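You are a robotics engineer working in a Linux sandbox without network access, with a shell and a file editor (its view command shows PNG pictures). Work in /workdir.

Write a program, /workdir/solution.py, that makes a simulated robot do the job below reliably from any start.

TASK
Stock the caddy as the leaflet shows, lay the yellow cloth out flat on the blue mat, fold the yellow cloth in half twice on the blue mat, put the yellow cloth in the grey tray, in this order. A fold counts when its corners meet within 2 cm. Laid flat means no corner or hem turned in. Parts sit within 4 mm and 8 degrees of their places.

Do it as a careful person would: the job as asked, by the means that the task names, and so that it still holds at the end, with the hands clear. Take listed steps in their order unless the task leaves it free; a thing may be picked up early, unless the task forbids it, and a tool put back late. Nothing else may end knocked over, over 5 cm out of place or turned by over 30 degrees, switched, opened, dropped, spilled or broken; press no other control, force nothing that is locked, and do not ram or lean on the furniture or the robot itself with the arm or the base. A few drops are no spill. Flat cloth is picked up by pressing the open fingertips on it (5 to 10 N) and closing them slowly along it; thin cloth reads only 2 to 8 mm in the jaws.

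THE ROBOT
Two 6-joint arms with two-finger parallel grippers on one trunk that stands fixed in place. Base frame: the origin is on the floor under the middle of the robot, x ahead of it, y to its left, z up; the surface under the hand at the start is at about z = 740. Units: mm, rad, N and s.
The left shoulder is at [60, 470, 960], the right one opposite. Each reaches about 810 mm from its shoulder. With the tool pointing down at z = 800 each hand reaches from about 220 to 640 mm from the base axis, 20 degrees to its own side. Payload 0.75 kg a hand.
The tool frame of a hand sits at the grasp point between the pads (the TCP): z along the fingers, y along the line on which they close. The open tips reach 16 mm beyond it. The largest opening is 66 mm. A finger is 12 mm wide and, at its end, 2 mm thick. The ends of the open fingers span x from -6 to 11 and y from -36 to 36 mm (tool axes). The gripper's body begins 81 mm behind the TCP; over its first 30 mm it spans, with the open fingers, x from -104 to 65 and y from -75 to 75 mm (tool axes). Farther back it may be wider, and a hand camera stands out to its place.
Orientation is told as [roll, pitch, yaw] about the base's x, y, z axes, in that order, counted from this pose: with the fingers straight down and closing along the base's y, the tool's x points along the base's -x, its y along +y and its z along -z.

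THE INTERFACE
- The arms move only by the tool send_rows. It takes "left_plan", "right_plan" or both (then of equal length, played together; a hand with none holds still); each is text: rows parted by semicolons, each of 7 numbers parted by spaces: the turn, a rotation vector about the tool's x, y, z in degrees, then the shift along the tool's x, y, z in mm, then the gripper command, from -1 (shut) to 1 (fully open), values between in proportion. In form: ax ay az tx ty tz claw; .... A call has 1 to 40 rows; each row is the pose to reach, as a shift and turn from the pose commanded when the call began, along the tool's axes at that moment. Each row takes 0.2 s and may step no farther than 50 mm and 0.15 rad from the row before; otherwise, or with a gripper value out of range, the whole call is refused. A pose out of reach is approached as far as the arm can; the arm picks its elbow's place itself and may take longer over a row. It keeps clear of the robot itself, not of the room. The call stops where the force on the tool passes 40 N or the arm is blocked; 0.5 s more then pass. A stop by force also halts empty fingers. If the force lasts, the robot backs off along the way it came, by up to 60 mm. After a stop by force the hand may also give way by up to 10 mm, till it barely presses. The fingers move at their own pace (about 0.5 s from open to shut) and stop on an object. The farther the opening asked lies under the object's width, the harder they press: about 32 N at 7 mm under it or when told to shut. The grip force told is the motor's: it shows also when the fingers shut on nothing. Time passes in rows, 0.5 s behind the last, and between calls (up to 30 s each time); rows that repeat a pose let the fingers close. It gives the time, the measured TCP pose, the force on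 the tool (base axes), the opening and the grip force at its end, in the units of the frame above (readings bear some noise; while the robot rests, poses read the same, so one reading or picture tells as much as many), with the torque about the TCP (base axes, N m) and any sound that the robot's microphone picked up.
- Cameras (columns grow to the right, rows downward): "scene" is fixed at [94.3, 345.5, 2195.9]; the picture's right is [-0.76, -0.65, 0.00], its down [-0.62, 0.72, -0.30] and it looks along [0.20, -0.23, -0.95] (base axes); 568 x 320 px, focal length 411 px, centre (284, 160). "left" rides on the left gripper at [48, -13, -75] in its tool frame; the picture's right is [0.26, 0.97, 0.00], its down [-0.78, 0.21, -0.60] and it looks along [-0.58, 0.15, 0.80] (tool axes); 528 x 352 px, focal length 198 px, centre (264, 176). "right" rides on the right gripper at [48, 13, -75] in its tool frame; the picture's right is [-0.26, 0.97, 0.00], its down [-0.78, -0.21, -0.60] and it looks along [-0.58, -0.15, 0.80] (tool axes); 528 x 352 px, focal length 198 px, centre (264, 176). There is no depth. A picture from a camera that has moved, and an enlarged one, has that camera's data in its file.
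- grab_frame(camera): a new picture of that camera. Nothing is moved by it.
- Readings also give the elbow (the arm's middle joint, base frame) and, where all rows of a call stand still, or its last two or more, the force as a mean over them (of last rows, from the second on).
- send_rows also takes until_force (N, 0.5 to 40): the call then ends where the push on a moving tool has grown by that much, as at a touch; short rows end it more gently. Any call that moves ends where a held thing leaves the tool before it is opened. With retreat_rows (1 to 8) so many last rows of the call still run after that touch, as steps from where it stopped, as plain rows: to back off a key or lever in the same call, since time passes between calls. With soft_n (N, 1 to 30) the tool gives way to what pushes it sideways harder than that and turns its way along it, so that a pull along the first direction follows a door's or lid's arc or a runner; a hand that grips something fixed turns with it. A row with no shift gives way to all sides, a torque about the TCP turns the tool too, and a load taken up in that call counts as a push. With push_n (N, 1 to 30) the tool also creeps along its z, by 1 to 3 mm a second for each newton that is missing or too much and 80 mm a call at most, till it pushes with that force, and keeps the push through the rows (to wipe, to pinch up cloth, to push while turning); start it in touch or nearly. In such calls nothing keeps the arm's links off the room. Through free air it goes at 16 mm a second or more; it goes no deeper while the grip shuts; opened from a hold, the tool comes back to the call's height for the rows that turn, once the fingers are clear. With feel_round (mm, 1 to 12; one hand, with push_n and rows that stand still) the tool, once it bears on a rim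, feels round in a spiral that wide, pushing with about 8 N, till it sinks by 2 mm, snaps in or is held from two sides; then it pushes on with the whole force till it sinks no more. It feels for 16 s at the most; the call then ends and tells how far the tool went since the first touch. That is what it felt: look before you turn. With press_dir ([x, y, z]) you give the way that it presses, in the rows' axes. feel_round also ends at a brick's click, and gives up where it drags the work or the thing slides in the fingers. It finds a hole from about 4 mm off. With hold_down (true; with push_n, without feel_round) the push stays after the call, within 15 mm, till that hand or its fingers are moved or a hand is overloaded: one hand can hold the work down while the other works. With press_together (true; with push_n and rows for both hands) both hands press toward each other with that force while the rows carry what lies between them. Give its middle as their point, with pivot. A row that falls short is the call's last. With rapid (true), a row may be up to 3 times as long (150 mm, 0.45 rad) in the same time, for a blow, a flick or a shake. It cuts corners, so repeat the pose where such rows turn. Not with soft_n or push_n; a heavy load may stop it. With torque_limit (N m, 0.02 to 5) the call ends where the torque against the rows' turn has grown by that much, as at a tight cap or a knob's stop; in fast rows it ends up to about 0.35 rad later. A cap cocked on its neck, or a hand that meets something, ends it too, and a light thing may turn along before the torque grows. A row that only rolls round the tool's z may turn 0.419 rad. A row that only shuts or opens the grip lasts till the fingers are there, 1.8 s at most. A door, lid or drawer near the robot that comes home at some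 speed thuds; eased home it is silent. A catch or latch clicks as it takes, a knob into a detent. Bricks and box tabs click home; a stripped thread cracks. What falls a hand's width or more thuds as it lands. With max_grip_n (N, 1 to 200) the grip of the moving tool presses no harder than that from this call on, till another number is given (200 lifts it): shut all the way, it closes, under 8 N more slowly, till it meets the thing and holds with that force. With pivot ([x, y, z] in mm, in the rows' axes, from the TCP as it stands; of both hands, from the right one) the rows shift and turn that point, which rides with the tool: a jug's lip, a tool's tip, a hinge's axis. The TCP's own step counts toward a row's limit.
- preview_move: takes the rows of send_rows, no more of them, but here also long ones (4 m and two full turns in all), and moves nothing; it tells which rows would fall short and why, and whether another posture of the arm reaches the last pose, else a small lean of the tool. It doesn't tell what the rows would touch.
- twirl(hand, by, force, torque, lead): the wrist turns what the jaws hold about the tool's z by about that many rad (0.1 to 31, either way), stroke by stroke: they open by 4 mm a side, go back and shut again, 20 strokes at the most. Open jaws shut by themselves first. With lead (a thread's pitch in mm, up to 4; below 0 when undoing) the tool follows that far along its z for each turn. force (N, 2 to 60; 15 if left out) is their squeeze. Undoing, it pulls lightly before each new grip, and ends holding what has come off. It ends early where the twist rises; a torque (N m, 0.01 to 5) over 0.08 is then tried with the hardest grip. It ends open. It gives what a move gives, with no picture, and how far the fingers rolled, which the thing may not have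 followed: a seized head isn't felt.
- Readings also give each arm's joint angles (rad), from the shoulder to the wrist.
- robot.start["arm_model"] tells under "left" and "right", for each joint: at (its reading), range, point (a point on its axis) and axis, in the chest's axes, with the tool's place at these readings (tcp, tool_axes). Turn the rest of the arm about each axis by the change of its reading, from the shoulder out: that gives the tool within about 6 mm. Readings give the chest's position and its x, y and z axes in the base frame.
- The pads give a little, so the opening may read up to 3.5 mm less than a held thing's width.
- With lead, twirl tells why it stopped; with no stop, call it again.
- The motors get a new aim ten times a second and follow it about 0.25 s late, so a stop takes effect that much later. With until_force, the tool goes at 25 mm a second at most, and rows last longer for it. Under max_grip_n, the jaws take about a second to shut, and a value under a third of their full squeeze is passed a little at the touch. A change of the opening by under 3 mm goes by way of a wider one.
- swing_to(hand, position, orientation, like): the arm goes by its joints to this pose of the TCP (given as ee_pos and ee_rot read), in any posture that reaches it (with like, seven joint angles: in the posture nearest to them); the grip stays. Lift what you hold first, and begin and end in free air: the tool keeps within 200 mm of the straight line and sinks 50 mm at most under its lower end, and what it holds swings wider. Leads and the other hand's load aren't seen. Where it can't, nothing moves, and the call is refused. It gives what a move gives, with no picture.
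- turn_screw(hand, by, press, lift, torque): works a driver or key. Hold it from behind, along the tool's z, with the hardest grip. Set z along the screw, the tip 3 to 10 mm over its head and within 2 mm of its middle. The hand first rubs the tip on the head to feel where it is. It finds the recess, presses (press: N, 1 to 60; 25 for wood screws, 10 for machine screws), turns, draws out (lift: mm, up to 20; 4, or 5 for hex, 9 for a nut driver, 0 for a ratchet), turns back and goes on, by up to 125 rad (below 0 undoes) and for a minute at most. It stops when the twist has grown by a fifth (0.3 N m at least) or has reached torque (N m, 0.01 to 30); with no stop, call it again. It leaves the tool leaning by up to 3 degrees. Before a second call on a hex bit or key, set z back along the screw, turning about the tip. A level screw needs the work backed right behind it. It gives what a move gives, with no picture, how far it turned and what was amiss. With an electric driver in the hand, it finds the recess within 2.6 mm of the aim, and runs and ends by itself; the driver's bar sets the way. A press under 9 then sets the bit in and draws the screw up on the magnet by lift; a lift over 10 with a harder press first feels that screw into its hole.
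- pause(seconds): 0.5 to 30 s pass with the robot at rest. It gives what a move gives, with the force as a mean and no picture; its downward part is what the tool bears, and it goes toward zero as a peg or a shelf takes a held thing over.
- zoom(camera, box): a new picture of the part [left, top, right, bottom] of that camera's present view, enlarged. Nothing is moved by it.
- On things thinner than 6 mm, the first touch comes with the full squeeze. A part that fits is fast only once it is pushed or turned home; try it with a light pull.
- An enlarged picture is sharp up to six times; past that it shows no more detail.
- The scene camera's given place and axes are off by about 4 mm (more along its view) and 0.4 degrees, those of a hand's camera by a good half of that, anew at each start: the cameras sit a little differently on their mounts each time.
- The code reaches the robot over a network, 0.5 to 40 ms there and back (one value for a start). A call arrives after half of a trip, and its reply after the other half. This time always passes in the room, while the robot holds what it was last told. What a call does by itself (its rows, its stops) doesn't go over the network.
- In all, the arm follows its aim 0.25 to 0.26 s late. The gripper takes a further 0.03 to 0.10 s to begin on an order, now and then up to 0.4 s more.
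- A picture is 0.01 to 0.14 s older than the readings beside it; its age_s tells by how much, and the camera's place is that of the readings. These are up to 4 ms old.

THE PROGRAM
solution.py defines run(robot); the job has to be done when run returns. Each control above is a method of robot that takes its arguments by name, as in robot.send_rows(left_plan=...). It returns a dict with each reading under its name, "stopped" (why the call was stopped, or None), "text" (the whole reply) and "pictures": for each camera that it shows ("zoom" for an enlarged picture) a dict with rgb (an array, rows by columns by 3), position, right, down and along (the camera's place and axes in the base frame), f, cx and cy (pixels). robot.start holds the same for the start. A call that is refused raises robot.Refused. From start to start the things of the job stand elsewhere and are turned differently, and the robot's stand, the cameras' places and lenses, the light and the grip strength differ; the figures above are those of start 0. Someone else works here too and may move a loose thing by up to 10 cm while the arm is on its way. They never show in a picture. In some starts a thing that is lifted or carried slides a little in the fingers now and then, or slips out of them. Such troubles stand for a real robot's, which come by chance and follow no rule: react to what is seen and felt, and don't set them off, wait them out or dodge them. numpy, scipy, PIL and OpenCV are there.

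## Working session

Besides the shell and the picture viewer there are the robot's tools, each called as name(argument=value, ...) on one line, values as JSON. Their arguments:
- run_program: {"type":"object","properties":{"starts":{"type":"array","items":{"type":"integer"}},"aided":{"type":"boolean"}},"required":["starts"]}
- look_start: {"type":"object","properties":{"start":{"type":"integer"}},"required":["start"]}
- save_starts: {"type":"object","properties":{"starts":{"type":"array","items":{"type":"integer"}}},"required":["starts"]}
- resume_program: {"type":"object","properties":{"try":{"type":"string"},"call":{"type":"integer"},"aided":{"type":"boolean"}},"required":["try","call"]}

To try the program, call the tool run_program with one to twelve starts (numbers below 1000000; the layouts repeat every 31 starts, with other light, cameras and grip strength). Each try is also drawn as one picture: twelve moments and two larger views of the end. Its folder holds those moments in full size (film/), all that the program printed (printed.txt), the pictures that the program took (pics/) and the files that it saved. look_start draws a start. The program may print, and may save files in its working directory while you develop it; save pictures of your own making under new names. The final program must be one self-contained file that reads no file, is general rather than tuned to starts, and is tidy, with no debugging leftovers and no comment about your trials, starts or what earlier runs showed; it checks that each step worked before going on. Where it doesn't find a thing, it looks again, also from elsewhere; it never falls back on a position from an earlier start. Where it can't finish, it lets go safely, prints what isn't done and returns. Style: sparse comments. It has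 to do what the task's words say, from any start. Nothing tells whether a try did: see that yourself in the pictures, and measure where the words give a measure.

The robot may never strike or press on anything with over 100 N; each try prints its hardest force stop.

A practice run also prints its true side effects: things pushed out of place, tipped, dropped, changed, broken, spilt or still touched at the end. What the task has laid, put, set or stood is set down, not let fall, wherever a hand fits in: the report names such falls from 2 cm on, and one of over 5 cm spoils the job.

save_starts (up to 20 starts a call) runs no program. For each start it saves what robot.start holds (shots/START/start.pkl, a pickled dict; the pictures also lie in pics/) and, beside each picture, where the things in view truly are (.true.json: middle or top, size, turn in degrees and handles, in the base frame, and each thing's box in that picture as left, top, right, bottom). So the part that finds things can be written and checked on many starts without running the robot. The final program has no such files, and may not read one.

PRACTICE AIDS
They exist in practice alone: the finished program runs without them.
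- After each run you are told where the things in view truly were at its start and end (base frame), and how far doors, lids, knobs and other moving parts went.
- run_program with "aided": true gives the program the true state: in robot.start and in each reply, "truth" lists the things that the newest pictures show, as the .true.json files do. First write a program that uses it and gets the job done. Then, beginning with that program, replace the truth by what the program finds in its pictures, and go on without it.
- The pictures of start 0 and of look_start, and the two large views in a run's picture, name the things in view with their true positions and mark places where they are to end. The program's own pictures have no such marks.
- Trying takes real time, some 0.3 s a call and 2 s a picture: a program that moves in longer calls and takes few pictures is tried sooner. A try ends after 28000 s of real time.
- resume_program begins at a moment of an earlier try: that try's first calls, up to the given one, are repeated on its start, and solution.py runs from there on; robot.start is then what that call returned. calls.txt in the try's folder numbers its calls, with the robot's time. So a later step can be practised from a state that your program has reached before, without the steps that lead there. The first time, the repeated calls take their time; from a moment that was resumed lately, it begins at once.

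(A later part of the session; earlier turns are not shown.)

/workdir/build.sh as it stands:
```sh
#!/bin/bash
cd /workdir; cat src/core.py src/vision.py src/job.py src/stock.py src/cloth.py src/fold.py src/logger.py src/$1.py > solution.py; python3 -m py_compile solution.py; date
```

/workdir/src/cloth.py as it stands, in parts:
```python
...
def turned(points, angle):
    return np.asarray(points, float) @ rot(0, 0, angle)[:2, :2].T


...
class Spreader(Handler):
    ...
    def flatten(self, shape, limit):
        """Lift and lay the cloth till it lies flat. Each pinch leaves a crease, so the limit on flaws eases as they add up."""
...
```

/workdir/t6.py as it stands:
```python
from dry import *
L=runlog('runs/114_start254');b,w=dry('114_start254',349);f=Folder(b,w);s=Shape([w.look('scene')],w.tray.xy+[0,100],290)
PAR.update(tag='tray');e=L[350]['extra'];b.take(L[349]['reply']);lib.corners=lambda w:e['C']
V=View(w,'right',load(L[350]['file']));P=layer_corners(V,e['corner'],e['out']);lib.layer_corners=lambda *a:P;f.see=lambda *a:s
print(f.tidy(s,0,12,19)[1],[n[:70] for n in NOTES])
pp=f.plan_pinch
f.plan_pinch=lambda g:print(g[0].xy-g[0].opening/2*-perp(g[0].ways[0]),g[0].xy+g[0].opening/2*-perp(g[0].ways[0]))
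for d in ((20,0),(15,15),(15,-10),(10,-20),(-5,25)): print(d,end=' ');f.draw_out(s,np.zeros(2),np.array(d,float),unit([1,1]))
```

```bash
cd /workdir && cat src/fold.py
```

```text
# ---------------------------------------------------------------- folding

HALF = 141.


class Flap:
    """The held half of a fold and the corners it is to land on, the left one first.

    The hands go `shift` to the left of where they would be in line with the left corner, the middle or the right one (`side` 1, 0, -1)."""

    def __init__(self, arms, corners, side, shift):
        self.arms, self.corners, self.side, self.shift = arms, corners, side, shift
        self.span = norm(np.subtract(*(tips(arm.goal)[:2] for arm in arms)))

    @property
    def way(self):
        """From the crease to the corners."""
        return perp(unit(self.corners[1] - self.corners[0]))

    def paths(self, track):
        """The fingertips' points for a track of (distance from the corners, height)."""
        wing = (norm(self.corners[0] - self.corners[1]) - self.span) * (1 + self.side) / 2 + self.shift
        return {arm: [at(self.corners[1] + inside * perp(self.way) - back * self.way, MAT_TOP + z) for back, z, _ in track]
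                for arm, inside in zip(self.arms, (wing + self.span, wing))}


def edge_offset(view, corner, along, outward):
    """How far outward of its supposed place the cloth's edge runs beside a corner; None where it is hidden."""
    steps = np.arange(-45, 55)
    xy = corner + np.arange(14, 50, 2)[:, None, None] * along + steps[:, None] * outward
    classes = view.read(view.classes, view.project(np.dstack([xy, np.full(xy.shape[:2], MAT_TOP + 3)])))
    ends = [(line, np.flatnonzero(line == YELLOW).max(initial=0)) for line in classes]
    found = [steps[end] + 1 for line, end in ends if end and (line[end:end + 8] & GROUND > 0).sum() > 2]
    return np.median(found) if len(found) > 5 else None


def disc(radius):
    return cv2.getStructuringElement(cv2.MORPH_ELLIPSE, (2 * radius + 1,) * 2)


def dark_lines(image):
    grid, responses = np.stack(np.mgrid[-16:17, -16:17], -1), []
    for angle in np.arange(24) * np.pi / 24:
        across, along = grid @ toward(angle) / 1.3, grid @ perp(toward(angle)) / 7
        kernel = (across ** 2 - 1) * np.exp(-(across ** 2 + along ** 2) / 2)
        responses.append(cv2.filter2D(image, -1, kernel - kernel.mean()))
    return np.max(responses, 0)


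def hem_shadows(strength):
    """Where the strength of dark lines passes 1, and where long lines along the axes go on more faintly."""
    def bar(angle, half):
        ends = np.int32(half * (1 + np.outer([-1, 1], toward(angle))) + .5)
        return cv2.polylines(np.zeros((2 * half + 1,) * 2, np.uint8), [ends], False, 1)

    found = strength > 1
    for angle in np.add.outer([0, np.pi / 2], np.arange(-.2, .21, .025)).ravel():
        mean = cv2.filter2D(np.minimum(strength, 1), -1, bar(angle, 40) / bar(angle, 40).sum())
        found |= cv2.dilate(np.uint8(mean > .88), bar(angle, 56)) > 0
    return found


def patches(mask, least):
    count, labels, stats, _ = cv2.connectedComponentsWithStats(np.uint8(mask))
    return [labels == k for k in range(1, count) if stats[k, cv2.CC_STAT_AREA] > least]


def layer_corners(view, corner, outward):
    """Where a close view shows the corner of the top layer, which its hems' shadows bound, and three outermost points."""
    steps, angle = np.arange(-88, 24, .5), heading(outward) - np.pi / 4
    grid = np.stack(np.meshgrid(steps, steps), -1)
    uv = view.project(np.dstack([corner + turned(grid, angle), np.full(grid.shape[:2], MAT_TOP + 5)]))
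    cloth = cv2.morphologyEx(np.uint8(view.read(view.classes, uv) == YELLOW), cv2.MORPH_CLOSE, disc(4)) > 0
    lines = dark_lines(np.log(view.read(view.rgb, uv)[..., :2].sum(-1) + 20))
    for whole in patches(cloth, 6000):
        plain = whole & ~hem_shadows(whole * lines / (3.6 * max(np.percentile(lines[whole], 30), .13)))
        layers = [grid[patch] for patch in patches(cv2.erode(np.uint8(plain), disc(9)), 500)]
        if layers:
            top, rim = min(layers, key=lambda layer: layer.sum(1).min()), grid[whole]
            points = np.vstack([top[top.sum(1).argmax()] + 6, rim[(rim @ [[1, 1, .45], [1, .45, 1]]).argmax(0)]])
            PAR['dbg'] = plain, points  # DEV
            return corner + turned(points, angle)


class Folder(Spreader):
    """`side` is 1 if the hems face left after the first fold, -1 if they face right."""
    side = -1

    def sight_corners(self, flap, within):
        """Each hand looks where its corner of the lying half has got to; a hidden one has moved like the other."""
        way, shifts = flap.way, np.full((2, 2), np.nan)
        axes = np.array([way, perp(way)])
        for arm, corner, shift, side in zip(self.arms, flap.corners, shifts, (perp(way), -perp(way))):
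            view, seen = self.world.look(arm.side), corner.copy()
            for k, along, outward in 2 * ((0, -side, way), (1, -way, side)):
                offset = edge_offset(view, seen, along, outward)
                if offset is not None:
                    seen += offset * outward
                    shift[k] = (seen - corner) @ axes[k]
        note('corner', flap.corners.round(), shifts.round())
        flap.corners += np.clip(np.nan_to_num(np.where(np.isnan(shifts), shifts[::-1], shifts)), -within, within) @ axes

    def has_both_layers(self, arm, way):
        """A lower layer that is not caught shows in the jaws' gap or stays lying behind the fingertips."""
        xy, classes = plan_view(self.world.look(arm.side), tips(arm.tool)[:2], 60)
        back, inboard = np.moveaxis((xy - tips(arm.tool)[:2]) @ np.c_[-way, -self.side * perp(way)], -1, 0)
        behind = classes[(abs(back - 28) < 5) & (abs(inboard - 12) < 24)]
        note('layers', arm.gap, (behind == YELLOW).sum(), (behind > 0).sum(), len(behind))
        return 1.75 < arm.gap < 5.6 and (behind == YELLOW).sum() <= .25 * (behind > 0).sum()

    def turn_over(self, flap, lag):
        """Raise the held half, which draws the other one near, and lay it over.

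        Cloth that is lowered while it is carried on as far stays where it lands, and ends `lag` beyond that slope's foot."""
        back = np.mean(flap.corners - [tips(arm.tool)[:2] for arm in self.arms], 0) @ flap.way
        for within, track in ((0, [(.6 * back + 67, 65, 0), (167, 128, 0)]), (45, [(HALF, 118, 0), (85 + lag, 85, .3)]),
                              (25, [(50 + lag, 50, .8)]), (12, [(25 + lag, 25, 1)])):
            if within:
                self.body.correct(*self.arms, share=.6)
                self.sight_corners(flap, within)
            wanted = {arm: [tilted(arm.goal, flap.way, share * TILT) for _, _, share in track] for arm in self.arms}
            if not self.lead(flap.paths(track), wanted=wanted, firm=6, speed=90):
                return False
            state(self.world, self.arms, 'mid')  # DEV
        return True

    def fold(self, shape, doubled, extra):
        """Turn the near half over onto the far one.

        The first fold follows the cloth's skew. At one end this leaves the lower layer a length to spare for the second crease."""
        way = unit([1, -1, -1, 1] @ shape.quad)
        if doubled:
            left, right = (26 + extra // 2, 11)[::self.side]
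            grips = [shape.edge_grip(i, way, 31 + extra, 2.2, .15, erect)
                     for i, erect in ((shape.ends[1] + left, 3), (shape.ends[2] - right, 2))]
            place = self.side, -self.side * (25 + extra / 2)
        else:
            skew = np.diff(norm(shape.quad[:2] - shape.quad[2:]))[0] / 2
            self.side = -1 if skew > 0 else 1
            grips, place = shape.hem_grips(*shape.ends[1:3], extra), (0, -self.side * np.clip(abs(skew), 4, 7))
            note('skew', skew)
        plan = self.plan_pinch(grips)
        if not (plan and self.pinch(plan, 12 + 2 * extra)):
            return
        state(self.world, plan, 'up'); note('gaps', [a.gap for a in plan])  # DEV
        corners = np.array([shape.corner(0), shape.corner(3)])
        drag = np.clip(corners[:, 0].min() - HALF - max(self.world.mat.xy[0] - 178, 270), 0, 150)
        flap = Flap(self.arms, corners - drag * way, *place)
        if doubled and not self.has_both_layers(self.arms[self.side < 0], way):
            note('PUT BACK')
            self.settle(plan, -way)
        elif self.turn_over(flap, (2 if doubled else 9) + .8 * extra):
            self.unhook(plan, flap.way, *((6.5, (55, 22)) if doubled else (3.5, (22,))))
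        self.put_down(plan)

    def turn_strip(self, shape):
        """Turn the once-folded cloth till its hems face to their side."""
        middle, angle = self.site(polygon(DIAGONALS * [HALF, HALF / 2]), SLIGHT_TURNS,
                                  [[(30, 110 * s), (-200, 110 * s)] for s in (1, -1)])
        return self.bring(self.slide(shape, angle - shape.angle + self.side * np.pi / 2, middle), middle, angle)

    def halve(self, shape, doubled):
        """Fold once, trying again as long as the cloth stays as it was."""
        for extra in (0, 0, 5, 9):
            self.fold(shape, doubled, extra)
            before, shape = shape, self.see()
            if abs(shape.area / before.area - 1) > .06 or abs(shape.sides - before.sides).max() > 25:
                break
        return shape

    def into_tray(self, shape, crease):
        """Take the folded cloth by its last crease and draw it, crease first, over the rim. Where the crease then faces.

        The fingertips lead, for the upper layers would slip if the bend around them were straightened."""
        arm, tray = self.body.right, self.world.tray
        outward, way = (max((toward(angle + k * np.pi / 2) for k in range(4)), key=lambda d: d @ aim)
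                        for angle, aim in ((shape.angle, crease), (tray.yaw, tray.xy - self.world.mat.xy)))
        i = (unit(shape.points - shape.middle) @ outward).argmax()
        grip, turn = shape.edge_grip(i, -outward, 32, 2.2, .15, spare=14), wrap(heading(way) - heading(outward))
        spins = [(wrap(attitude(T)[0] - arm.bearing(grip.xy)), T) for T, _ in self.pinch_options(arm, grip)]
        options = [T for spin, T in spins if abs(spin + turn + arm.bearing(grip.xy) - arm.bearing(tray.xy)) < 2.3]
        if not options or not self.pinch({arm: (grip, options[0])}, 16):
            return crease
        state(self.world, [arm], 'up')  # DEV
        reach, yaw = tips(arm.goal)[:2] - shape.middle, attitude(arm.goal)[0]
        left = np.clip((tray.xy - shape.middle) @ way, 0, 215)
        to_rim = [(shape.middle + t * (tray.xy - left * way - shape.middle), 18 + 16 * t ** 3, t * turn, min(2 * t, .5))
                  for t in np.arange(1, 9) / 8]
        over = [(tray.xy - min(back, left) * way, z, turn, tilt)
                for back, z, tilt in ((160, 44, .8), (120, 50, .8), (55, 50, .8), (10, 42, .8), (-3, 20, 0))]
        for track, speed in ((to_rim, 90), (over, 70)):
            path = [at(middle + turned(reach, angle), MAT_TOP + z) for middle, z, angle, _ in track]
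            wanted = [tilted(posed(UP, [yaw + angle, 0, 0]), turned(outward, angle), -tilt) for _, _, angle, tilt in track]
            if not self.lead({arm: path}, wanted={arm: wanted}, firm=3, speed=speed):
                break
            state(self.world, [arm], 'gate' if speed == 90 else 'laid')  # DEV
        crease = turned(outward, attitude(arm.goal)[0] - yaw)
        self.release([arm])
        return crease

    def sight_layers(self, corner, outward):
        """The top layer's corner, the way from there to the farthest other one, and how far apart they all lie."""
        spot = corner - 24 * outward
        arm = min(self.arms, key=lambda arm: norm(spot - arm.shoulder[:2]))
        spin = np.clip(wrap(heading(-outward) - arm.bearing(spot)), -2.2, 2.2)
        self.travel(arm, arm.tips_at(at(spot, MAT_TOP + 105), arm.bearing(spot) + spin), opening=OPEN)
        view = self.world.zoom(arm.side, at(spot - 28 * outward, MAT_TOP) + ring(8) * 72)
        keep(close=PAR['tag'], spot=spot, corner=corner, cam=view.pose(), out=outward, C=corners(self.world), gain=self.world.gains[arm.side])
        points = layer_corners(view, corner, outward)
        if points is None:
            return corner, outward, np.inf
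        tell_gap(self.world, corner, outward, points)  # DEV
        return points[0], max(points - points[0], key=norm), norm(points[:, None] - points).max()

    def draw_out(self, shape, top, short, outward):
        """One fingertip pins the layers that stick out, while the other draws the top one toward it. False if none stick out."""
        side, ahead = sorted((turned(outward, s * np.pi / 4) for s in (-1, 1)), key=lambda axis: axis @ short)
        if short @ ahead < 7:
            return False
        way = unit(short + max(-short @ (side + .6 * ahead), 0) * side)
        length = (short @ ahead) / (way @ ahead)
        opening, pull = min(length + 14 / (way @ ahead), OPEN), min(.9 * length, 22)
        start = top - 17 * ahead - (16 + 10 * max(way @ side, 0)) * side
        plan = self.plan_pinch([Grip(shape, start + opening / 2 * way, [perp(way)], opening, .3, -1.5 * way)])
        if plan:
            self.travel_all({arm: path[0] for arm, path in above(plan, 35).items()}, opening=opening, rest=1)
            self.body.correct(*plan)
            self.body.follow(above(plan, 5), speed=60)
            pulls = [0, 0, 0, *np.linspace(0, pull, 1 + int(pull / 3.1)), pull]
            self.body.press({arm: [(arm.goal, 9, opening - pulled) for pulled in pulls] for arm in plan})
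            self.body.follow(above(plan, 45), speed=70)
            note('DO', 'draw')
        return bool(plan)

    def tidy(self, shape, k, close, limit):
        """Brush and draw at the stacked corners until they are close. The shape, and whether they meet within the limit.

        A layer that hides another one shows by making the folded cloth broader."""
        corner, outward = shape.quad[k], unit(turned(DIAGONALS[k], shape.angle))
        top, short, gap = self.sight_layers(corner, outward)
        if gap > close:
            if gap > 16:
                self.stroke(shape, corner, outward, 55, 4)
                note('DO', 'stroke')
                top, short, gap = self.sight_layers(corner, outward)
            for _ in range(3):
                if not (close < gap < 40 and self.draw_out(shape, top, short, outward)):
                    break
                top, short, gap = self.sight_layers(corner, outward)
            shape = self.see(shape.middle, 130 + int(shape.sides.max() / 2))
            k = norm(shape.quad - corner).argmin()
            rep(self.world, shape, 'tidy')  # DEV
        note('gap', gap, np.array(shape.breadths(k)))
        return shape, max(gap, *(2 * wrap(b - 6, HALF) for b in shape.breadths(k))) < limit

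    def fold_twice(self, shape, limit):
        """The shape that comes of it, and whether its corners meet."""
        shape = self.halve(shape, False)
        rep(self.world, shape, 'fold1'); PAR['tag'] = 'fold1'  # DEV
        self.held = list(shape.quad[1:3])
        if abs(shape.sides - [HALF, SIDE] * 2).max() > 35:
            return shape, False
        shape, (far, near) = self.turn_strip(shape), (0, 1) if self.side > 0 else (3, 2)
        rep(self.world, shape, 'turned')  # DEV
        self.held = list(np.delete(shape.quad, [far, near], 0))
        if abs(shape.sides - [SIDE, HALF] * 2).max() > 35:
            return shape, False
        for k in (far, near):
            shape, meet = self.tidy(shape, k, 16, limit + 4)
            if not meet:
                return shape, False
        shape = self.halve(shape, True)
        rep(self.world, shape, 'fold2'); PAR['tag'] = 'fold2'  # DEV
        self.held = list(np.delete(shape.quad, far, 0))
        return self.tidy(shape, far, 12, limit + 1) if abs(shape.sides - HALF).max() < 35 else (shape, False)

    def sight_tray(self):
        arm, tray = self.body.right, self.world.tray
        self.travel(arm, arm.pointing(at(tray.xy - [70, 0], HIGH - 40)))
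        self.world.loosen(tray.slot, [3, 3, 0, 0, 0, .02])
        if not self.world.fit(self.world.look(arm.side), tray, .4):
            self.seek(tray)

    def put_away(self, shape, limit):
        """The shape that comes of it, and whether it lies in the tray with its corners still together."""
        tray, crease = self.world.tray, np.array([-1., 0.])
        for _ in range(5):
            self.sight_tray()
            crease = self.into_tray(shape, crease)
            shape = self.see(tray.xy + [0, 100])
            rep(self.world, shape, 'tray'); PAR['tag'] = 'tray'; note('in', tray.beyond(shape.points).max(), shape.middle - tray.xy)  # DEV
            k = (unit(shape.quad - shape.middle) @ (self.side * perp(crease) + crease)).argmin()
            self.held = list(np.delete(shape.quad, k, 0))
            if abs(shape.sides - HALF).max() > 35:
                break
            if tray.beyond(shape.points).max() < -3:
                return self.tidy(shape, k, 12, limit)
        return shape, False


# ---------------------------------------------------------------- the job

STEPS = ('stocking the caddy', 'laying the cloth flat', 'folding it twice', 'putting it in the tray')
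GAP_LIMITS = 18.5, 19, 20, 21, 22, 23


class Job:
    def __init__(self, robot):
        self.body = Body(robot)
        self.world = World(self.body)
        self.worker = Stocker(self.body, self.world)
        self.done = 0

    def stock_caddy(self):
        self.worker.survey()
        for part in self.world.parts:
            note('==', part.name, self.body.reply['time_s'])
            self.worker.stock(part)
        self.done = 1

    def stow_cloth(self):
        self.worker.park(self.body.left)
        self.worker.calibrate(self.body.right)
        self.worker.seek(self.world.tray)
        dump(self.world)  # DEV
        folder = self.worker = Folder(self.body, self.world)
        shape = folder.see(self.world.mat.xy + [100, -200], 380)
        for attempt, limit in enumerate(GAP_LIMITS):
            note('===== flatten', self.body.reply['time_s'])
            self.done = 1
            shape = folder.flatten(shape, 12 if attempt else 10)
            rep(self.world, shape, 'flat')  # DEV
            self.done = 2
            shape, folded = folder.fold_twice(shape, limit)
            if folded:
                self.done = 3
                shape, stowed = folder.put_away(shape, limit)
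                if stowed:
                    return
        raise Failed('the corners of the cloth do not meet')

    def finish(self):
        """Set down whatever is still held, and draw the hands clear."""
        for step in (self.worker.empty_hands, *(functools.partial(self.worker.park, arm) for arm in self.body.arms.values())):
            with contextlib.suppress(Failed, self.body.robot.Refused):
                step()
```

```bash
cd /workdir && ./build.sh main && python3 t6.py 2>&1 | tail -3
```

```text
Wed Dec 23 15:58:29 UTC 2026
(15, -10) [-17. -16.] [ 12.  -33.4]
(10, -20) [-17. -16.] [  7.  -30.4]
(-5, 25) [-16. -17.] [-23.8  22. ]
```

run_program(starts=[261,262,263,267,279,280,281,282,283,285,287,289], aided=true)

```text
start 261: the program ran to its end; ended at 665 s after 405 calls; force stops 0; side effects: none; picture: runs/117_start261/film.png
truly, at the start (base frame, mm): cleaning caddy middle [360.0, 319.0, 758.0], turned 120.0 degrees; alcohol dispenser middle [431.0, 597.0, 789.0], turned -103.0 degrees; flux remover can middle [525.0, 367.0, 802.0], turned 30.0 degrees; lacquer bottle middle [596.0, 516.0, 786.0], turned 160.0 degrees; swab tube middle [506.0, 296.0, 792.0], turned 72.0 degrees; flux bottle middle [621.0, 342.0, 790.0], turned 119.0 degrees; solder tube middle [465.0, 464.0, 780.0], turned 126.0 degrees; yellow cloth middle [608.0, -252.0, 756.0], its own corners [[563.0, -282.0, 741.0], [618.0, -332.0, 752.0], [685.0, -167.0, 741.0], [555.0, -216.0, 741.0]], 26% lying open; clean tray top [358.0, -275.0, 744.0], turned -90.0 degrees; grey tray middle [358.0, -275.0, 750.0], turned -90.0 degrees
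truly, at the end (base frame, mm): cleaning caddy middle [360.0, 319.0, 758.0], turned 120.0 degrees; alcohol dispenser middle [368.0, 254.0, 796.0], turned -157.0 degrees; flux remover can middle [333.0, 311.0, 809.0], turned -34.0 degrees; lacquer bottle middle [303.0, 362.0, 792.0], turned 101.0 degrees; swab tube middle [423.0, 285.0, 799.0], turned 111.0 degrees; flux bottle middle [388.0, 343.0, 796.0], turned 126.0 degrees; solder tube middle [358.0, 394.0, 785.0], turned 157.0 degrees; yellow cloth middle [355.0, -267.0, 748.0], its own corners [[293.0, -195.0, 752.0], [292.0, -200.0, 745.0], [304.0, -193.0, 759.0], [297.0, -193.0, 745.0]], 25% lying open; blue mat top [425.0, 60.0, 742.0], turned -90.0 degrees; clean tray top [358.0, -275.0, 744.0], turned -90.0 degrees
Done.

start 262: the program ran to its end; ended at 1433 s after 727 calls; force stops 2, the hardest at 46 N; side effects: none; picture: runs/117_start262/film.png
truly, at the start (base frame, mm): cleaning caddy middle [335.0, 417.0, 757.0], turned 80.0 degrees; alcohol dispenser middle [383.0, 232.0, 789.0], turned -150.0 degrees; flux remover can middle [557.0, 330.0, 802.0], turned -53.0 degrees; lacquer bottle middle [452.0, 410.0, 786.0], turned -99.0 degrees; swab tube middle [566.0, 34.0, 794.0], turned 178.0 degrees; flux bottle middle [463.0, 266.0, 790.0], turned -80.0 degrees; solder tube middle [603.0, 207.0, 780.0], turned -58.0 degrees; yellow cloth middle [613.0, -384.0, 758.0], its own corners [[575.0, -414.0, 741.0], [633.0, -459.0, 743.0], [700.0, -308.0, 741.0], [555.0, -353.0, 746.0]], 27% lying open; blue mat top [425.0, -40.0, 742.0], turned -90.0 degrees; clean tray top [358.0, -375.0, 744.0], turned -90.0 degrees; grey tray middle [358.0, -375.0, 750.0], turned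 -90.0 degrees; leaflet middle [783.0, 21.0, 873.0], turned -94.0 degrees
truly, at the end (base frame, mm): cleaning caddy middle [340.0, 421.0, 757.0], turned 79.0 degrees; alcohol dispenser middle [303.0, 366.0, 794.0], turned -141.0 degrees; flux remover can middle [315.0, 433.0, 807.0], turned -108.0 degrees; swab tube middle [365.0, 355.0, 797.0], turned 63.0 degrees; yellow cloth middle [429.0, -22.0, 744.0], its own corners [[288.0, 119.0, 743.0], [561.0, 91.0, 755.0], [569.0, -164.0, 750.0], [292.0, -154.0, 755.0]], 97% lying open; blue mat top [425.0, -40.0, 742.0], turned -90.0 degrees; clean tray top [358.0, -375.0, 744.0], turned -90.0 degrees; grey tray middle [358.0, -375.0, 750.0], turned -90.0 degrees
TimeoutError

start 263: the program ran to its end; ended at 878 s after 475 calls; force stops 0; side effects: none; picture: runs/117_start263/film.png
truly, at the start (base frame, mm): cleaning caddy middle [358.0, 317.0, 757.0], turned -68.0 degrees; alcohol dispenser middle [390.0, 488.0, 789.0], turned 31.0 degrees; flux remover can middle [523.0, 178.0, 804.0], turned -161.0 degrees; lacquer bottle middle [506.0, 268.0, 786.0], turned -18.0 degrees; swab tube middle [640.0, 334.0, 792.0], turned -123.0 degrees; flux bottle middle [454.0, 598.0, 790.0], turned 30.0 degrees; solder tube middle [484.0, 328.0, 780.0], turned -32.0 degrees; yellow cloth middle [599.0, -329.0, 757.0], its own corners [[559.0, -355.0, 740.0], [624.0, -394.0, 754.0], [691.0, -233.0, 741.0], [550.0, -306.0, 744.0]], 22% lying open; blue mat top [425.0, 10.0, 742.0], turned -90.0 degrees; clean tray top [358.0, -325.0, 744.0], turned -90.0 degrees; grey tray middle [358.0, -325.0, 750.0], turned -90.0 degrees
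truly, at the end (base frame, mm): cleaning caddy middle [360.0, 316.0, 757.0], turned -68.0 degrees; alcohol dispenser middle [363.0, 381.0, 794.0], turned 12.0 degrees; flux remover can middle [388.0, 320.0, 807.0], turned -167.0 degrees; lacquer bottle middle [411.0, 266.0, 791.0], turned 125.0 degrees; swab tube middle [304.0, 358.0, 797.0], turned -103.0 degrees; flux bottle middle [330.0, 297.0, 795.0], turned 40.0 degrees; solder tube middle [353.0, 241.0, 785.0], turned 23.0 degrees; yellow cloth middle [356.0, -330.0, 748.0], its own corners [[273.0, -269.0, 759.0], [297.0, -275.0, 745.0], [296.0, -274.0, 747.0], [272.0, -264.0, 745.0]], 28% lying open; blue mat top [425.0, 10.0, 742.0], turned -90.0 degrees; clean tray top [358.0, -325.0, 744.0], turned -90.0 degrees; grey tray middle [358.0, -325.0, 750.0], turned -90.0 degrees
Done.

start 267: the program ran to its end; ended at 1448 s after 730 calls; force stops 0; side effects: none; picture: runs/117_start267/film.png
truly, at the start (base frame, mm): cleaning caddy middle [357.0, 193.0, 758.0], turned -90.0 degrees; alcohol dispenser middle [500.0, 233.0, 789.0], turned 21.0 degrees; flux remover can middle [635.0, 296.0, 802.0], turned -80.0 degrees; lacquer bottle middle [515.0, 157.0, 786.0], turned -180.0 degrees; swab tube middle [470.0, 350.0, 792.0], turned -146.0 degrees; flux bottle middle [602.0, 183.0, 790.0], turned -152.0 degrees; solder tube middle [331.0, 401.0, 780.0], turned 126.0 degrees; yellow cloth middle [579.0, -457.0, 755.0], its own corners [[561.0, -506.0, 741.0], [599.0, -540.0, 755.0], [650.0, -356.0, 741.0], [531.0, -438.0, 741.0]], 26% lying open; blue mat top [425.0, -90.0, 742.0], turned -90.0 degrees; clean tray top [358.0, -425.0, 744.0], turned -90.0 degrees; grey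 tray middle [358.0, -425.0, 750.0], turned -90.0 degrees
truly, at the end (base frame, mm): cleaning caddy middle [357.0, 193.0, 758.0], turned -90.0 degrees; alcohol dispenser middle [382.0, 254.0, 794.0], turned 29.0 degrees; flux remover can middle [385.0, 187.0, 809.0], turned -119.0 degrees; lacquer bottle middle [385.0, 127.0, 793.0], turned -57.0 degrees; swab tube middle [320.0, 253.0, 797.0], turned -155.0 degrees; flux bottle middle [322.0, 186.0, 796.0], turned -111.0 degrees; solder tube middle [322.0, 128.0, 787.0], turned 148.0 degrees; yellow cloth middle [358.0, -135.0, 745.0], its own corners [[424.0, -271.0, 754.0], [431.0, -7.0, 746.0], [426.0, 0.0, 746.0], [421.0, -272.0, 743.0]], 49% lying open; blue mat top [425.0, -90.0, 742.0], turned -90.0 degrees; clean tray top [358.0, -425.0, 744.0], turned -90.0 degrees; grey tray middle [358.0, -425.0, 750.0], turned -90.0 degrees
TimeoutError

start 279: the program ran to its end; ended at 757 s after 434 calls; force stops 0; side effects: none; picture: runs/117_start279/film.png
truly, at the start (base frame, mm): cleaning caddy middle [337.0, 392.0, 757.0], turned -90.0 degrees; alcohol dispenser middle [497.0, 369.0, 789.0], turned 37.0 degrees; flux remover can middle [498.0, 217.0, 804.0], turned -12.0 degrees; lacquer bottle middle [482.0, 449.0, 786.0], turned 27.0 degrees; swab tube middle [571.0, 330.0, 792.0], turned 67.0 degrees; flux bottle middle [430.0, 539.0, 790.0], turned 180.0 degrees; solder tube middle [517.0, 121.0, 782.0], turned 8.0 degrees; yellow cloth middle [602.0, -264.0, 756.0], its own corners [[558.0, -303.0, 741.0], [620.0, -352.0, 751.0], [721.0, -196.0, 741.0], [554.0, -226.0, 747.0]], 27% lying open; blue mat top [425.0, 60.0, 742.0], turned -90.0 degrees; clean tray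 top [358.0, -275.0, 744.0], turned -90.0 degrees; grey tray middle [358.0, -275.0, 750.0], turned -90.0 degrees
truly, at the end (base frame, mm): cleaning caddy middle [337.0, 392.0, 757.0], turned -90.0 degrees; alcohol dispenser middle [363.0, 452.0, 794.0], turned 78.0 degrees; flux remover can middle [365.0, 385.0, 807.0], turned -43.0 degrees; lacquer bottle middle [366.0, 326.0, 791.0], turned 110.0 degrees; swab tube middle [301.0, 453.0, 797.0], turned 78.0 degrees; flux bottle middle [302.0, 385.0, 795.0], turned 165.0 degrees; solder tube middle [303.0, 326.0, 785.0], turned 45.0 degrees; yellow cloth middle [359.0, -262.0, 748.0], its own corners [[411.0, -193.0, 745.0], [429.0, -190.0, 745.0], [429.0, -190.0, 754.0], [416.0, -197.0, 745.0]], 27% lying open; blue mat top [425.0, 60.0, 742.0], turned -90.0 degrees; clean tray top [358.0, -275.0, 744.0], turned -90.0 degrees
Done.

start 280: the program ran to its end; ended at 1346 s after 680 calls; force stops 0; side effects: none; picture: runs/117_start280/film.png
truly, at the start (base frame, mm): cleaning caddy middle [369.0, 323.0, 757.0], turned -94.0 degrees; alcohol dispenser middle [740.0, 273.0, 789.0], turned 45.0 degrees; flux remover can middle [587.0, 228.0, 802.0], turned 25.0 degrees; lacquer bottle middle [573.0, 460.0, 786.0], turned -50.0 degrees; swab tube middle [653.0, 276.0, 792.0], turned 6.0 degrees; flux bottle middle [327.0, 96.0, 792.0], turned 149.0 degrees; solder tube middle [531.0, 203.0, 780.0], turned 97.0 degrees; yellow cloth middle [639.0, -377.0, 756.0], its own corners [[586.0, -391.0, 740.0], [625.0, -458.0, 751.0], [759.0, -335.0, 741.0], [601.0, -328.0, 741.0]], 28% lying open; blue mat top [475.0, -40.0, 742.0], turned -90.0 degrees; clean tray top [408.0, -375.0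, 744.0], turned -90.0 degrees; grey tray middle [408.0, -375.0, 750.0], turned -90.0 degrees
truly, at the end (base frame, mm): cleaning caddy middle [370.0, 323.0, 757.0], turned -94.0 degrees; alcohol dispenser middle [401.0, 381.0, 794.0], turned -74.0 degrees; flux remover can middle [398.0, 315.0, 807.0], turned -35.0 degrees; lacquer bottle middle [394.0, 255.0, 791.0], turned 39.0 degrees; swab tube middle [338.0, 385.0, 797.0], turned 8.0 degrees; flux bottle middle [335.0, 319.0, 795.0], turned -155.0 degrees; solder tube middle [331.0, 259.0, 785.0], turned 118.0 degrees; yellow cloth middle [405.0, -380.0, 747.0], its own corners [[460.0, -304.0, 750.0], [457.0, -305.0, 747.0], [456.0, -309.0, 758.0], [448.0, -302.0, 747.0]], 26% lying open; blue mat top [475.0, -40.0, 742.0], turned -90.0 degrees; clean tray top [408.0, -375.0, 744.0], turned -90.0 degrees; grey tray middle [408.0, -375.0, 750.0], turned -90.0 degrees
Done.

start 281: the program ran to its end; ended at 1404 s after 702 calls; force stops 1, the hardest at 40 N; side effects: none; picture: runs/117_start281/film.png
truly, at the start (base frame, mm): cleaning caddy middle [329.0, 331.0, 757.0], turned 68.0 degrees; alcohol dispenser middle [696.0, 247.0, 789.0], turned 134.0 degrees; flux remover can middle [594.0, 375.0, 802.0], turned 178.0 degrees; lacquer bottle middle [501.0, 251.0, 786.0], turned 137.0 degrees; swab tube middle [398.0, 54.0, 794.0], turned 54.0 degrees; flux bottle middle [547.0, 146.0, 790.0], turned -110.0 degrees; solder tube middle [556.0, -46.0, 782.0], turned -19.0 degrees; yellow cloth middle [630.0, -455.0, 755.0], its own corners [[589.0, -497.0, 740.0], [644.0, -541.0, 755.0], [694.0, -354.0, 741.0], [585.0, -426.0, 741.0]], 25% lying open; blue mat top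 [425.0, -90.0, 742.0], turned -90.0 degrees; clean tray top [358.0, -425.0, 744.0], turned -90.0 degrees; grey tray middle [358.0, -425.0, 750.0], turned -90.0 degrees
truly, at the end (base frame, mm): cleaning caddy middle [329.0, 331.0, 757.0], turned 67.0 degrees; alcohol dispenser middle [281.0, 286.0, 794.0], turned 38.0 degrees; flux remover can middle [306.0, 348.0, 807.0], turned -138.0 degrees; lacquer bottle middle [328.0, 403.0, 791.0], turned 60.0 degrees; swab tube middle [339.0, 262.0, 797.0], turned 69.0 degrees; flux bottle middle [363.0, 325.0, 795.0], turned 93.0 degrees; solder tube middle [386.0, 379.0, 785.0], turned -34.0 degrees; yellow cloth middle [462.0, -59.0, 745.0], its own corners [[316.0, -192.0, 743.0], [565.0, -174.0, 749.0], [530.0, 73.0, 754.0], [364.0, 77.0, 754.0]], 80% lying open; blue mat top [425.0, -90.0, 742.0], turned -90.0 degrees; clean tray top [358.0, -425.0, 744.0], turned -90.0 degrees; grey tray middle [358.0, -425.0, 750.0], turned -90.0 degrees
TimeoutError

start 282: the program ran to its end; ended at 695 s after 391 calls; force stops 0; side effects: none; picture: runs/117_start282/film.png
truly, at the start (base frame, mm): cleaning caddy middle [363.0, 351.0, 757.0], turned -80.0 degrees; alcohol dispenser middle [622.0, 277.0, 789.0], turned -150.0 degrees; flux remover can middle [510.0, 383.0, 802.0], turned -119.0 degrees; lacquer bottle middle [603.0, 381.0, 786.0], turned 161.0 degrees; swab tube middle [482.0, 142.0, 794.0], turned 99.0 degrees; flux bottle middle [541.0, 144.0, 792.0], turned -13.0 degrees; solder tube middle [509.0, 77.0, 782.0], turned 125.0 degrees; yellow cloth middle [604.0, -382.0, 755.0], its own corners [[565.0, -408.0, 741.0], [613.0, -458.0, 752.0], [699.0, -316.0, 741.0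], [566.0, -328.0, 741.0]], 25% lying open; blue mat top [425.0, 10.0, 742.0], turned -90.0 degrees; clean tray top [358.0, -325.0, 744.0], turned -90.0 degrees; grey tray middle [358.0, -325.0, 750.0], turned -90.0 degrees
truly, at the end (base frame, mm): cleaning caddy middle [363.0, 351.0, 757.0], turned -80.0 degrees; alcohol dispenser middle [379.0, 415.0, 794.0], turned -141.0 degrees; flux remover can middle [391.0, 349.0, 807.0], turned -159.0 degrees; lacquer bottle middle [403.0, 291.0, 791.0], turned -97.0 degrees; swab tube middle [317.0, 403.0, 797.0], turned 122.0 degrees; flux bottle middle [329.0, 337.0, 795.0], turned 24.0 degrees; solder tube middle [341.0, 280.0, 785.0], turned 177.0 degrees; yellow cloth middle [354.0, -331.0, 748.0], its own corners [[401.0, -250.0, 745.0], [415.0, -254.0, 745.0], [412.0, -252.0, 749.0], [410.0, -262.0, 746.0]], 26% lying open; blue mat top [425.0, 10.0, 742.0], turned -90.0 degrees; clean tray top [358.0, -325.0, 744.0], turned -90.0 degrees; grey tray middle [358.0, -325.0, 750.0], turned -90.0 degrees
Done.

start 283: the program ran to its end; ended at 1400 s after 703 calls; force stops 0; side effects: none; picture: runs/117_start283/film.png
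truly, at the start (base frame, mm): cleaning caddy middle [374.0, 337.0, 757.0], turned 165.0 degrees; alcohol dispenser middle [565.0, 371.0, 789.0], turned 138.0 degrees; flux remover can middle [499.0, 73.0, 804.0], turned -145.0 degrees; lacquer bottle middle [665.0, 427.0, 786.0], turned 6.0 degrees; swab tube middle [592.0, 122.0, 794.0], turned 33.0 degrees; flux bottle middle [512.0, 468.0, 790.0], turned 99.0 degrees; solder tube middle [377.0, 516.0, 780.0], turned 145.0 degrees; yellow cloth middle [623.0, -309.0, 756.0], its own corners [[560.0, -326.0, 740.0], [611.0, -393.0, 744.0], [731.0, -256.0, 741.0], [582.0, -265.0, 744.0]], 27% lying open; blue mat top [425.0, 10.0, 742.0], turned -90.0 degrees; clean tray top [358.0, -325.0, 744.0], turned -90.0 degrees; grey tray middle [358.0, -325.0, 750.0], turned -90.0 degrees
truly, at the end (base frame, mm): cleaning caddy middle [374.0, 337.0, 757.0], turned 165.0 degrees; alcohol dispenser middle [427.0, 296.0, 794.0], turned 123.0 degrees; flux remover can middle [361.0, 310.0, 807.0], turned -131.0 degrees; lacquer bottle middle [303.0, 327.0, 791.0], turned -6.0 degrees; swab tube middle [443.0, 357.0, 797.0], turned -11.0 degrees; flux bottle middle [378.0, 372.0, 795.0], turned -8.0 degrees; solder tube middle [320.0, 387.0, 785.0], turned 119.0 degrees; yellow cloth middle [371.0, -324.0, 748.0], its own corners [[446.0, -266.0, 764.0], [447.0, -274.0, 747.0], [420.0, -249.0, 751.0], [426.0, -256.0, 754.0]], 25% lying open; blue mat top [425.0, 10.0, 742.0], turned -90.0 degrees; clean tray top [358.0, -325.0, 744.0], turned -90.0 degrees; grey tray middle [358.0, -325.0, 750.0], turned -90.0 degrees
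TimeoutError

start 285: the program ran to its end; ended at 1289 s after 639 calls; force stops 0; side effects: none; picture: runs/117_start285/film.png
truly, at the start (base frame, mm): cleaning caddy middle [384.0, 315.0, 757.0], turned 178.0 degrees; alcohol dispenser middle [609.0, 276.0, 789.0], turned 121.0 degrees; flux remover can middle [727.0, 336.0, 802.0], turned -114.0 degrees; lacquer bottle middle [476.0, 53.0, 788.0], turned 116.0 degrees; swab tube middle [520.0, 231.0, 792.0], turned 147.0 degrees; flux bottle middle [282.0, 458.0, 790.0], turned -61.0 degrees; solder tube middle [268.0, 64.0, 782.0], turned -11.0 degrees; yellow cloth middle [624.0, -412.0, 756.0], its own corners [[578.0, -443.0, 741.0], [622.0, -503.0, 754.0], [723.0, -363.0, 741.0], [593.0, -348.0, 741.0]], 31% lying open; blue mat top [425.0, -40.0, 742.0], turned -90.0 degrees; clean tray top [358.0, -375.0, 744.0], turned -90.0 degrees; grey tray middle [358.0, -375.0, 750.0], turned -90.0 degrees
truly, at the end (base frame, mm): cleaning caddy middle [384.0, 315.0, 757.0], turned 178.0 degrees; alcohol dispenser middle [444.0, 285.0, 794.0], turned 115.0 degrees; flux remover can middle [376.0, 287.0, 807.0], turned -72.0 degrees; lacquer bottle middle [317.0, 289.0, 791.0], turned 140.0 degrees; swab tube middle [446.0, 348.0, 797.0], turned 97.0 degrees; flux bottle middle [379.0, 349.0, 795.0], turned 26.0 degrees; solder tube middle [320.0, 352.0, 785.0], turned 42.0 degrees; yellow cloth middle [352.0, -370.0, 748.0], its own corners [[279.0, -311.0, 748.0], [282.0, -310.0, 749.0], [281.0, -309.0, 757.0], [283.0, -310.0, 745.0]], 25% lying open; blue mat top [425.0, -40.0, 742.0], turned -90.0 degrees; clean tray top [358.0, -375.0, 744.0], turned -90.0 degrees;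 grey tray middle [358.0, -375.0, 750.0], turned -90.0 degrees
Done.

start 287: the program ran to its end; ended at 979 s after 513 calls; force stops 2, the hardest at 40 N; side effects: none; picture: runs/117_start287/film.png
truly, at the start (base frame, mm): cleaning caddy middle [336.0, 476.0, 757.0], turned 92.0 degrees; alcohol dispenser middle [316.0, 318.0, 789.0], turned -122.0 degrees; flux remover can middle [595.0, 546.0, 802.0], turned 164.0 degrees; lacquer bottle middle [344.0, 172.0, 788.0], turned -24.0 degrees; swab tube middle [516.0, 437.0, 792.0], turned 65.0 degrees; flux bottle middle [462.0, 361.0, 790.0], turned 146.0 degrees; solder tube middle [607.0, 359.0, 780.0], turned -56.0 degrees; yellow cloth middle [604.0, -287.0, 756.0], its own corners [[571.0, -327.0, 741.0], [630.0, -373.0, 752.0], [687.0, -197.0, 741.0], [544.0, -255.0, 741.0]], 27% lying open; blue mat top [425.0, 60.0, 742.0], turned -90.0 degrees; clean tray top [358.0, -275.0, 744.0], turned -90.0 degrees; grey tray middle [358.0, -275.0, 750.0], turned -90.0 degrees
truly, at the end (base frame, mm): cleaning caddy middle [336.0, 476.0, 757.0], turned 92.0 degrees; alcohol dispenser middle [312.0, 415.0, 794.0], turned -104.0 degrees; flux remover can middle [308.0, 482.0, 807.0], turned 99.0 degrees; lacquer bottle middle [306.0, 540.0, 791.0], turned -66.0 degrees; swab tube middle [376.0, 417.0, 797.0], turned 60.0 degrees; flux bottle middle [371.0, 484.0, 795.0], turned 164.0 degrees; solder tube middle [369.0, 544.0, 785.0], turned -46.0 degrees; yellow cloth middle [357.0, -275.0, 748.0], its own corners [[410.0, -194.0, 757.0], [416.0, -213.0, 748.0], [408.0, -204.0, 745.0], [411.0, -194.0, 747.0]], 26% lying open; blue mat top [425.0, 60.0, 742.0], turned -90.0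 degrees; clean tray top [358.0, -275.0, 744.0], turned -90.0 degrees
Done.

start 289: the program ran to its end; ended at 768 s after 431 calls; force stops 0; side effects: none; picture: runs/117_start289/film.png
truly, at the start (base frame, mm): cleaning caddy middle [376.0, 189.0, 758.0], turned 84.0 degrees; alcohol dispenser middle [496.0, 260.0, 789.0], turned 85.0 degrees; flux remover can middle [465.0, 361.0, 802.0], turned -80.0 degrees; lacquer bottle middle [290.0, 352.0, 786.0], turned -48.0 degrees; swab tube middle [489.0, 48.0, 794.0], turned 156.0 degrees; flux bottle middle [532.0, 374.0, 790.0], turned 36.0 degrees; solder tube middle [669.0, 302.0, 780.0], turned 67.0 degrees; yellow cloth middle [617.0, -385.0, 755.0], its own corners [[570.0, -421.0, 740.0], [638.0, -447.0, 741.0], [705.0, -299.0, 741.0], [569.0, -328.0, 741.0]], 27% lying open; blue mat top [425.0, -40.0, 742.0], turned -90.0 degrees; clean tray top [358.0, -375.0, 744.0], turned -90.0 degrees; grey tray middle [358.0, -375.0, 750.0], turned -90.0 degrees
truly, at the end (base frame, mm): cleaning caddy middle [376.0, 188.0, 759.0], turned 84.0 degrees; alcohol dispenser middle [344.0, 132.0, 796.0], turned 60.0 degrees; flux remover can middle [349.0, 198.0, 809.0], turned -124.0 degrees; lacquer bottle middle [355.0, 257.0, 791.0], turned -118.0 degrees; swab tube middle [407.0, 124.0, 799.0], turned -174.0 degrees; flux bottle middle [413.0, 192.0, 796.0], turned 39.0 degrees; solder tube middle [418.0, 250.0, 786.0], turned -69.0 degrees; yellow cloth middle [362.0, -378.0, 748.0], its own corners [[298.0, -313.0, 752.0], [293.0, -311.0, 749.0], [293.0, -307.0, 750.0], [313.0, -301.0, 747.0]], 25% lying open; blue mat top [425.0, -40.0, 742.0], turned -90.0 degrees;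 clean tray top [358.0, -375.0, 744.0], turned -90.0 degrees; grey tray middle [358.0, -375.0, 750.0], turned -90.0 degrees
Done.
```

```bash
cd /workdir && cat > ops.sh <<'E'
for d in runs/$1_*; do echo -n "${d##*start}: "; grep -h "DO \|===== \|MISSED\|\] gap \|PUT BACK\|\] seen" $d/notes.txt | sed 's/^\[\([0-9]*\)\] ===== flatten.*/\n   @\1/; s/^\[[0-9]*\] //; s/DO //; s/===== turned.*//; s/===== flat .*/FLAT/; s/===== \([a-z0-9]*\) 3d.*xy \[\([^]]*\)\].*/\U\1\E(\2)/; s/MISSED.*/x/; s/gap \([0-9a-z]*\)[.0-9]* \[ *\([0-9]*\)[.0-9]* *\([0-9]*\).*/g\1:\2,\3/; s/\. */ /g; s/  */ /g; s/stroke/s/;s/chord/ch/;s/seen /~/' | tr '\n' '|' | sed 's/|   @/\n  @/g; s/|/ /g; s/  */ /g'; echo; done
E
bash ops.sh 117; grep -n "def tell_gap" -A12 src/logger.py
```

```text
261:  @198 tip ch hemn s hem s FLAT FOLD1(280 14 269 2 ) ~12(-8,9)t2/3 g12:139,287 ~13(7,11)t13/15 g13:139,287 PUT BACK FOLD2( 9 9 10 10 ) ~10(-4,9)t10/13 g10:142,140 TRAY( 1 6 15 9 ) ~17(14,-9)t14/15 s ~14(10,-10)t15/15 draw ~17(15,-8)t15/15 draw ~16(14,-7)t13/14 draw ~11(10,-4)t13/19 TIDY( 4 5 14 7 ) g11:137,141 
262:  @230 tip ch hemn hem FLAT FOLD1( 50 266 12 278 ) ~57(57,2)t51/52 s ~59(59,1)t50/51 TIDY( 51 267 14 281 ) g59:127,278 @353 hemn* tip* ch ch x hemn hem s FLAT FOLD1( 15 264 25 275 ) ~43(22,-34)t28/31 s ~7(7,2)t25/27 TIDY( 15 263 25 272 ) g7:129,283 ~13(10,8)t15/16 g13:139,283 FOLD2(22 22 31 7 ) ~34(-16,30)t30/32 s ~34(-16,30)t29/31 draw ~33(-15,29)t27/28 draw ~27(-15,22)t25/32 draw ~36(-14,13)t20/31 TIDY(12 19 20 5 ) g36:136,138 @594 tip* ch hemn hem s hemF s hem 
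263:  @200 tip ch x ch hemn hem hemF hem FLAT FOLD1( 4 278 8 281 ) ~13(-7,11)t8/10 g13:142,285 ~6(1,6)t5/5 g6:142,285 FOLD2(7 8 8 7 ) ~13(12,-5)t15/16 draw ~16(15,-4)t15/16 draw ~15(15,-3)t13/14 draw ~15(15,-2)t13/17 TIDY( 8 7 4 12 ) g15:152,139 TRAY(11 11 6 16 ) ~22(21,-3)t20/20 s ~17(17,-4)t19/19 draw ~18(17,-4)t19/19 draw ~14(14,0)t22/22 draw ~15(15,0)t27/28 TIDY( 5 25 1 26 ) g15:140,140 
267:  @198 tip ch hemn hem hemF s FLAT FOLD1(268 16 275 3 ) ~68(27,62)t16/16 s ~72(46,55)t26/26 TIDY(261 27 274 4 ) g72:132,280 @350 hemn* x hemn* ch* ch ch hemn hem FLAT FOLD1(275 16 267 13 ) ~17(17,-3)t8/17 s ~13(9,-8)t7/11 TIDY(281 16 272 8 ) g13:135,286 ~19(18,-5)t16/16 s ~18(17,-5)t16/16 draw ~9(9,-3)t6/8 TIDY(281 6 281 6 ) g9:139,281 PUT BACK FOLD2(278 5 281 6 ) @578 hemn* s FLAT FOLD1(282 57 227 4 ) ~4(-4,0)t4/8 g4:138,285 ~54(-21,50)t59/59 s ~47(-16,45)t57/58 TIDY(287 58 232 3 ) g47:114,290 @648 x hemn* hem s FLAT 
279:  @215 tip x ch hemn s hem FLAT FOLD1( 8 279 6 277 ) ~12(10,-7)t8/8 g12:139,285 ~5(1,5)t5/13 g5:142,285 FOLD2( 6 10 11 9 ) ~14(-7,11)t14/15 draw ~12(-5,11)t16/17 draw ~11(-5,10)t15/17 TIDY( 6 13 9 13 ) g11:153,137 TRAY( 7 11 23 19 ) ~29(-6,29)t25/28 s ~28(-8,27)t25/27 draw ~14(-3,14)t17/21 draw ~18(-1,18)t15/18 draw ~12(1,12)t18/20 TIDY( 6 18 0 15 ) g12:142,153 
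280:  @226 tip hemn hemn* s hem s hemF s FLAT FOLD1(277 9 273 12 ) ~12(-8,9)t10/10 g12:137,282 ~15(15,-1)t13/13 g15:138,282 FOLD2( 8 6 4 11 ) ~28(15,-24)t13/16 s ~24(7,-20)t14/17 TIDY( 9 6 6 11 ) g24:142,143 @418 x tip* tip tip tip ch hemn s hem FLAT FOLD1(270 1 278 28 ) ~3(-2,-1)t1/8 g3:127,280 ~30(-1,30)t28/34 s ~28(0,28)t24/32 draw ~13(0,12)t13/27 TIDY(267 1 279 14 ) g13:130,279 FOLD2(14 1 16 19 ) ~20(5,19)t19/30 s ~18(6,16)t15/22 draw ~11(0,10)t13/22 TIDY(13 3 2 13 ) g11:140,146 TRAY(13 4 2 11 ) ~13(3,12)t13/17 draw ~11(3,10)t12/15 TIDY(12 3 4 11 ) g11:141,143 
281:  @216 tip ch hemn hem s FLAT FOLD1(277 9 280 10 ) ~19(17,-8)t9/17 s ~24(22,-8)t7/16 draw ~15(12,-8)t4/15 TIDY(276 4 281 11 ) g15:132,288 ~9(7,5)t10/19 g9:142,288 PUT BACK FOLD2(269 4 276 11 ) @356 ch* ch hemn ch* hemn s hem s hemF s FLAT FOLD1(272 24 274 31 ) ~26(-7,25)t22/23 s ~25(-6,24)t23/25 draw ~29(-9,28)t22/22 draw ~31(-11,29)t23/23 draw ~24(-8,23)t25/26 TIDY(275 25 276 32 ) g24:144,283 @588 hemn* tip* ch x hemn hem 
282:  @198 tip ch hemn hem s FLAT FOLD1( 25 275 13 267 ) ~25(12,-22)t23/25 s ~25(12,-21)t23/25 draw ~22(10,-19)t19/21 draw ~20(10,-17)t16/17 draw ~6(5,-4)t16/16 TIDY( 16 273 14 273 ) g6:135,290 ~12(11,-5)t14/14 g12:140,290 FOLD2(14 17 11 9 ) ~17(-6,11)t17/17 s ~10(10,-2)t17/17 TIDY(15 17 10 9 ) g10:144,142 TRAY(15 15 4 10 ) ~5(0,5)t15/15 g6:147,148 
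283:  @211 tip ch x hemn hem s hemF s FLAT FOLD1( 12 273 11 273 ) ~14(-12,7)t10/10 g14:140,287 ~13(12,3)t10/14 g13:138,287 FOLD2(24 14 10 27 ) ~23(20,-9)t36/36 s ~27(24,-12)t35/35 draw ~25(24,-6)t34/34 draw ~21(20,-5)t28/28 draw ~17(15,-8)t24/24 TIDY(12 15 9 17 ) g17:149,146 TRAY(17 20 6 24 ) ~24(23,-8)t29/29 s ~24(22,-9)t30/30 draw ~19(18,0)t31/31 draw ~25(21,-13)t29/29 draw ~25(23,-11)t28/28 TIDY(17 23 4 24 ) g25:156,158 @465 tip* ch hemn hem s FLAT FOLD1( 21 250 31 264 ) ~8(7,-3)t27/27 g8:124,289 ~16(16,-2)t20/21 s ~15(15,-2)t20/20 TIDY( 20 258 28 268 ) g15:129,290 FOLD2( 7 20 31 5 ) ~22(0,12)t31/32 s ~14(-3,11)t34/36 draw ~17(-10,13)t35/35 draw ~18(-11,14)t35/35 draw ~19(-14,13)t35/36 TIDY( 6 25 36 9 ) g19:130,145 TRAY(14 13 35 9 ) ~35(-19,23)t34/35 s 
285:  @198 tip ch hemn hem hemF FLAT FOLD1(272 15 279 18 ) ~16(-12,9)t14/18 s ~15(-12,8)t14/17 TIDY(273 15 280 18 ) g15:138,288 ~22(20,-8)t17/18 s ~21(20,-7)t17/17 draw ~13(8,-9)t8/9 TIDY(283 12 278 9 ) g13:141,282 FOLD2(12 10 8 6 ) ~8(2,7)t13/16 g8:149,144 TRAY(11 10 26 27 ) ~32(-11,29)t35/36 s ~29(-10,27)t33/33 draw ~23(-7,22)t20/22 draw ~30(-6,29)t20/28 draw ~28(-7,27)t17/29 TIDY(12 1 17 17 ) g28:142,151 @427 tip* ch tip hemn hem hemF FLAT FOLD1( 8 263 10 281 ) ~10(3,10)t8/8 g10:127,280 ~6(5,4)t9/15 g6:138,280 FOLD2(5 5 6 7 ) ~14(13,1)t7/19 draw ~11(11,2)t10/20 TIDY( 6 10 8 7 ) g11:140,138 TRAY( 4 10 13 11 ) ~22(21,-8)t12/21 s ~16(15,-4)t10/16 draw ~11(10,0)t4/12 TIDY(4 3 1 2 ) g11:138,142 
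287:  @198 tip x x ch tip hemn hem hemF s hem s hemF s FLAT FOLD1( 13 270 19 278 ) ~4(4,-2)t19/19 g4:141,291 ~16(14,-7)t12/12 s ~15(14,-7)t11/12 TIDY( 12 272 19 282 ) g15:141,291 PUT BACK FOLD2( 1 20 14 9 ) ~4(0,4)t20/21 g4:145,145 TRAY( 1 20 12 10 ) ~5(0,-5)t19/21 g5:150,148 
289:  @199 tip ch hemn s hem hemF FLAT FOLD1( 16 278 5 272 ) ~5(0,5)t5/5 g5:130,283 ~23(17,15)t17/17 s ~17(15,8)t16/16 draw ~15(9,11)t11/11 TIDY( 11 280 5 277 ) g15:143,283 FOLD2( 4 18 6 20 ) ~16(-2,16)t21/22 s ~17(-4,16)t21/23 draw ~14(0,14)t19/20 draw ~8(2,8)t21/21 TIDY( 9 13 5 19 ) g8:146,140 TRAY(19 5 4 21 ) ~6(5,4)t22/22 g6:155,143 
87:def tell_gap(w, corner, out, P):
88-    C = corners(w); C = C[norm(C[:, :2] - corner) < 110]; d = turned(max(P - P[0], key=norm), np.pi / 4 - heading(out))
89-    note('seen', '%d(%d,%d)' % (norm(P[:, None] - P).max(), *d) + ('t%d/%d' % (norm((C[:, None] - C)[..., :2]).max(), norm(C[:, None] - C).max()) if len(C) else ''))
```

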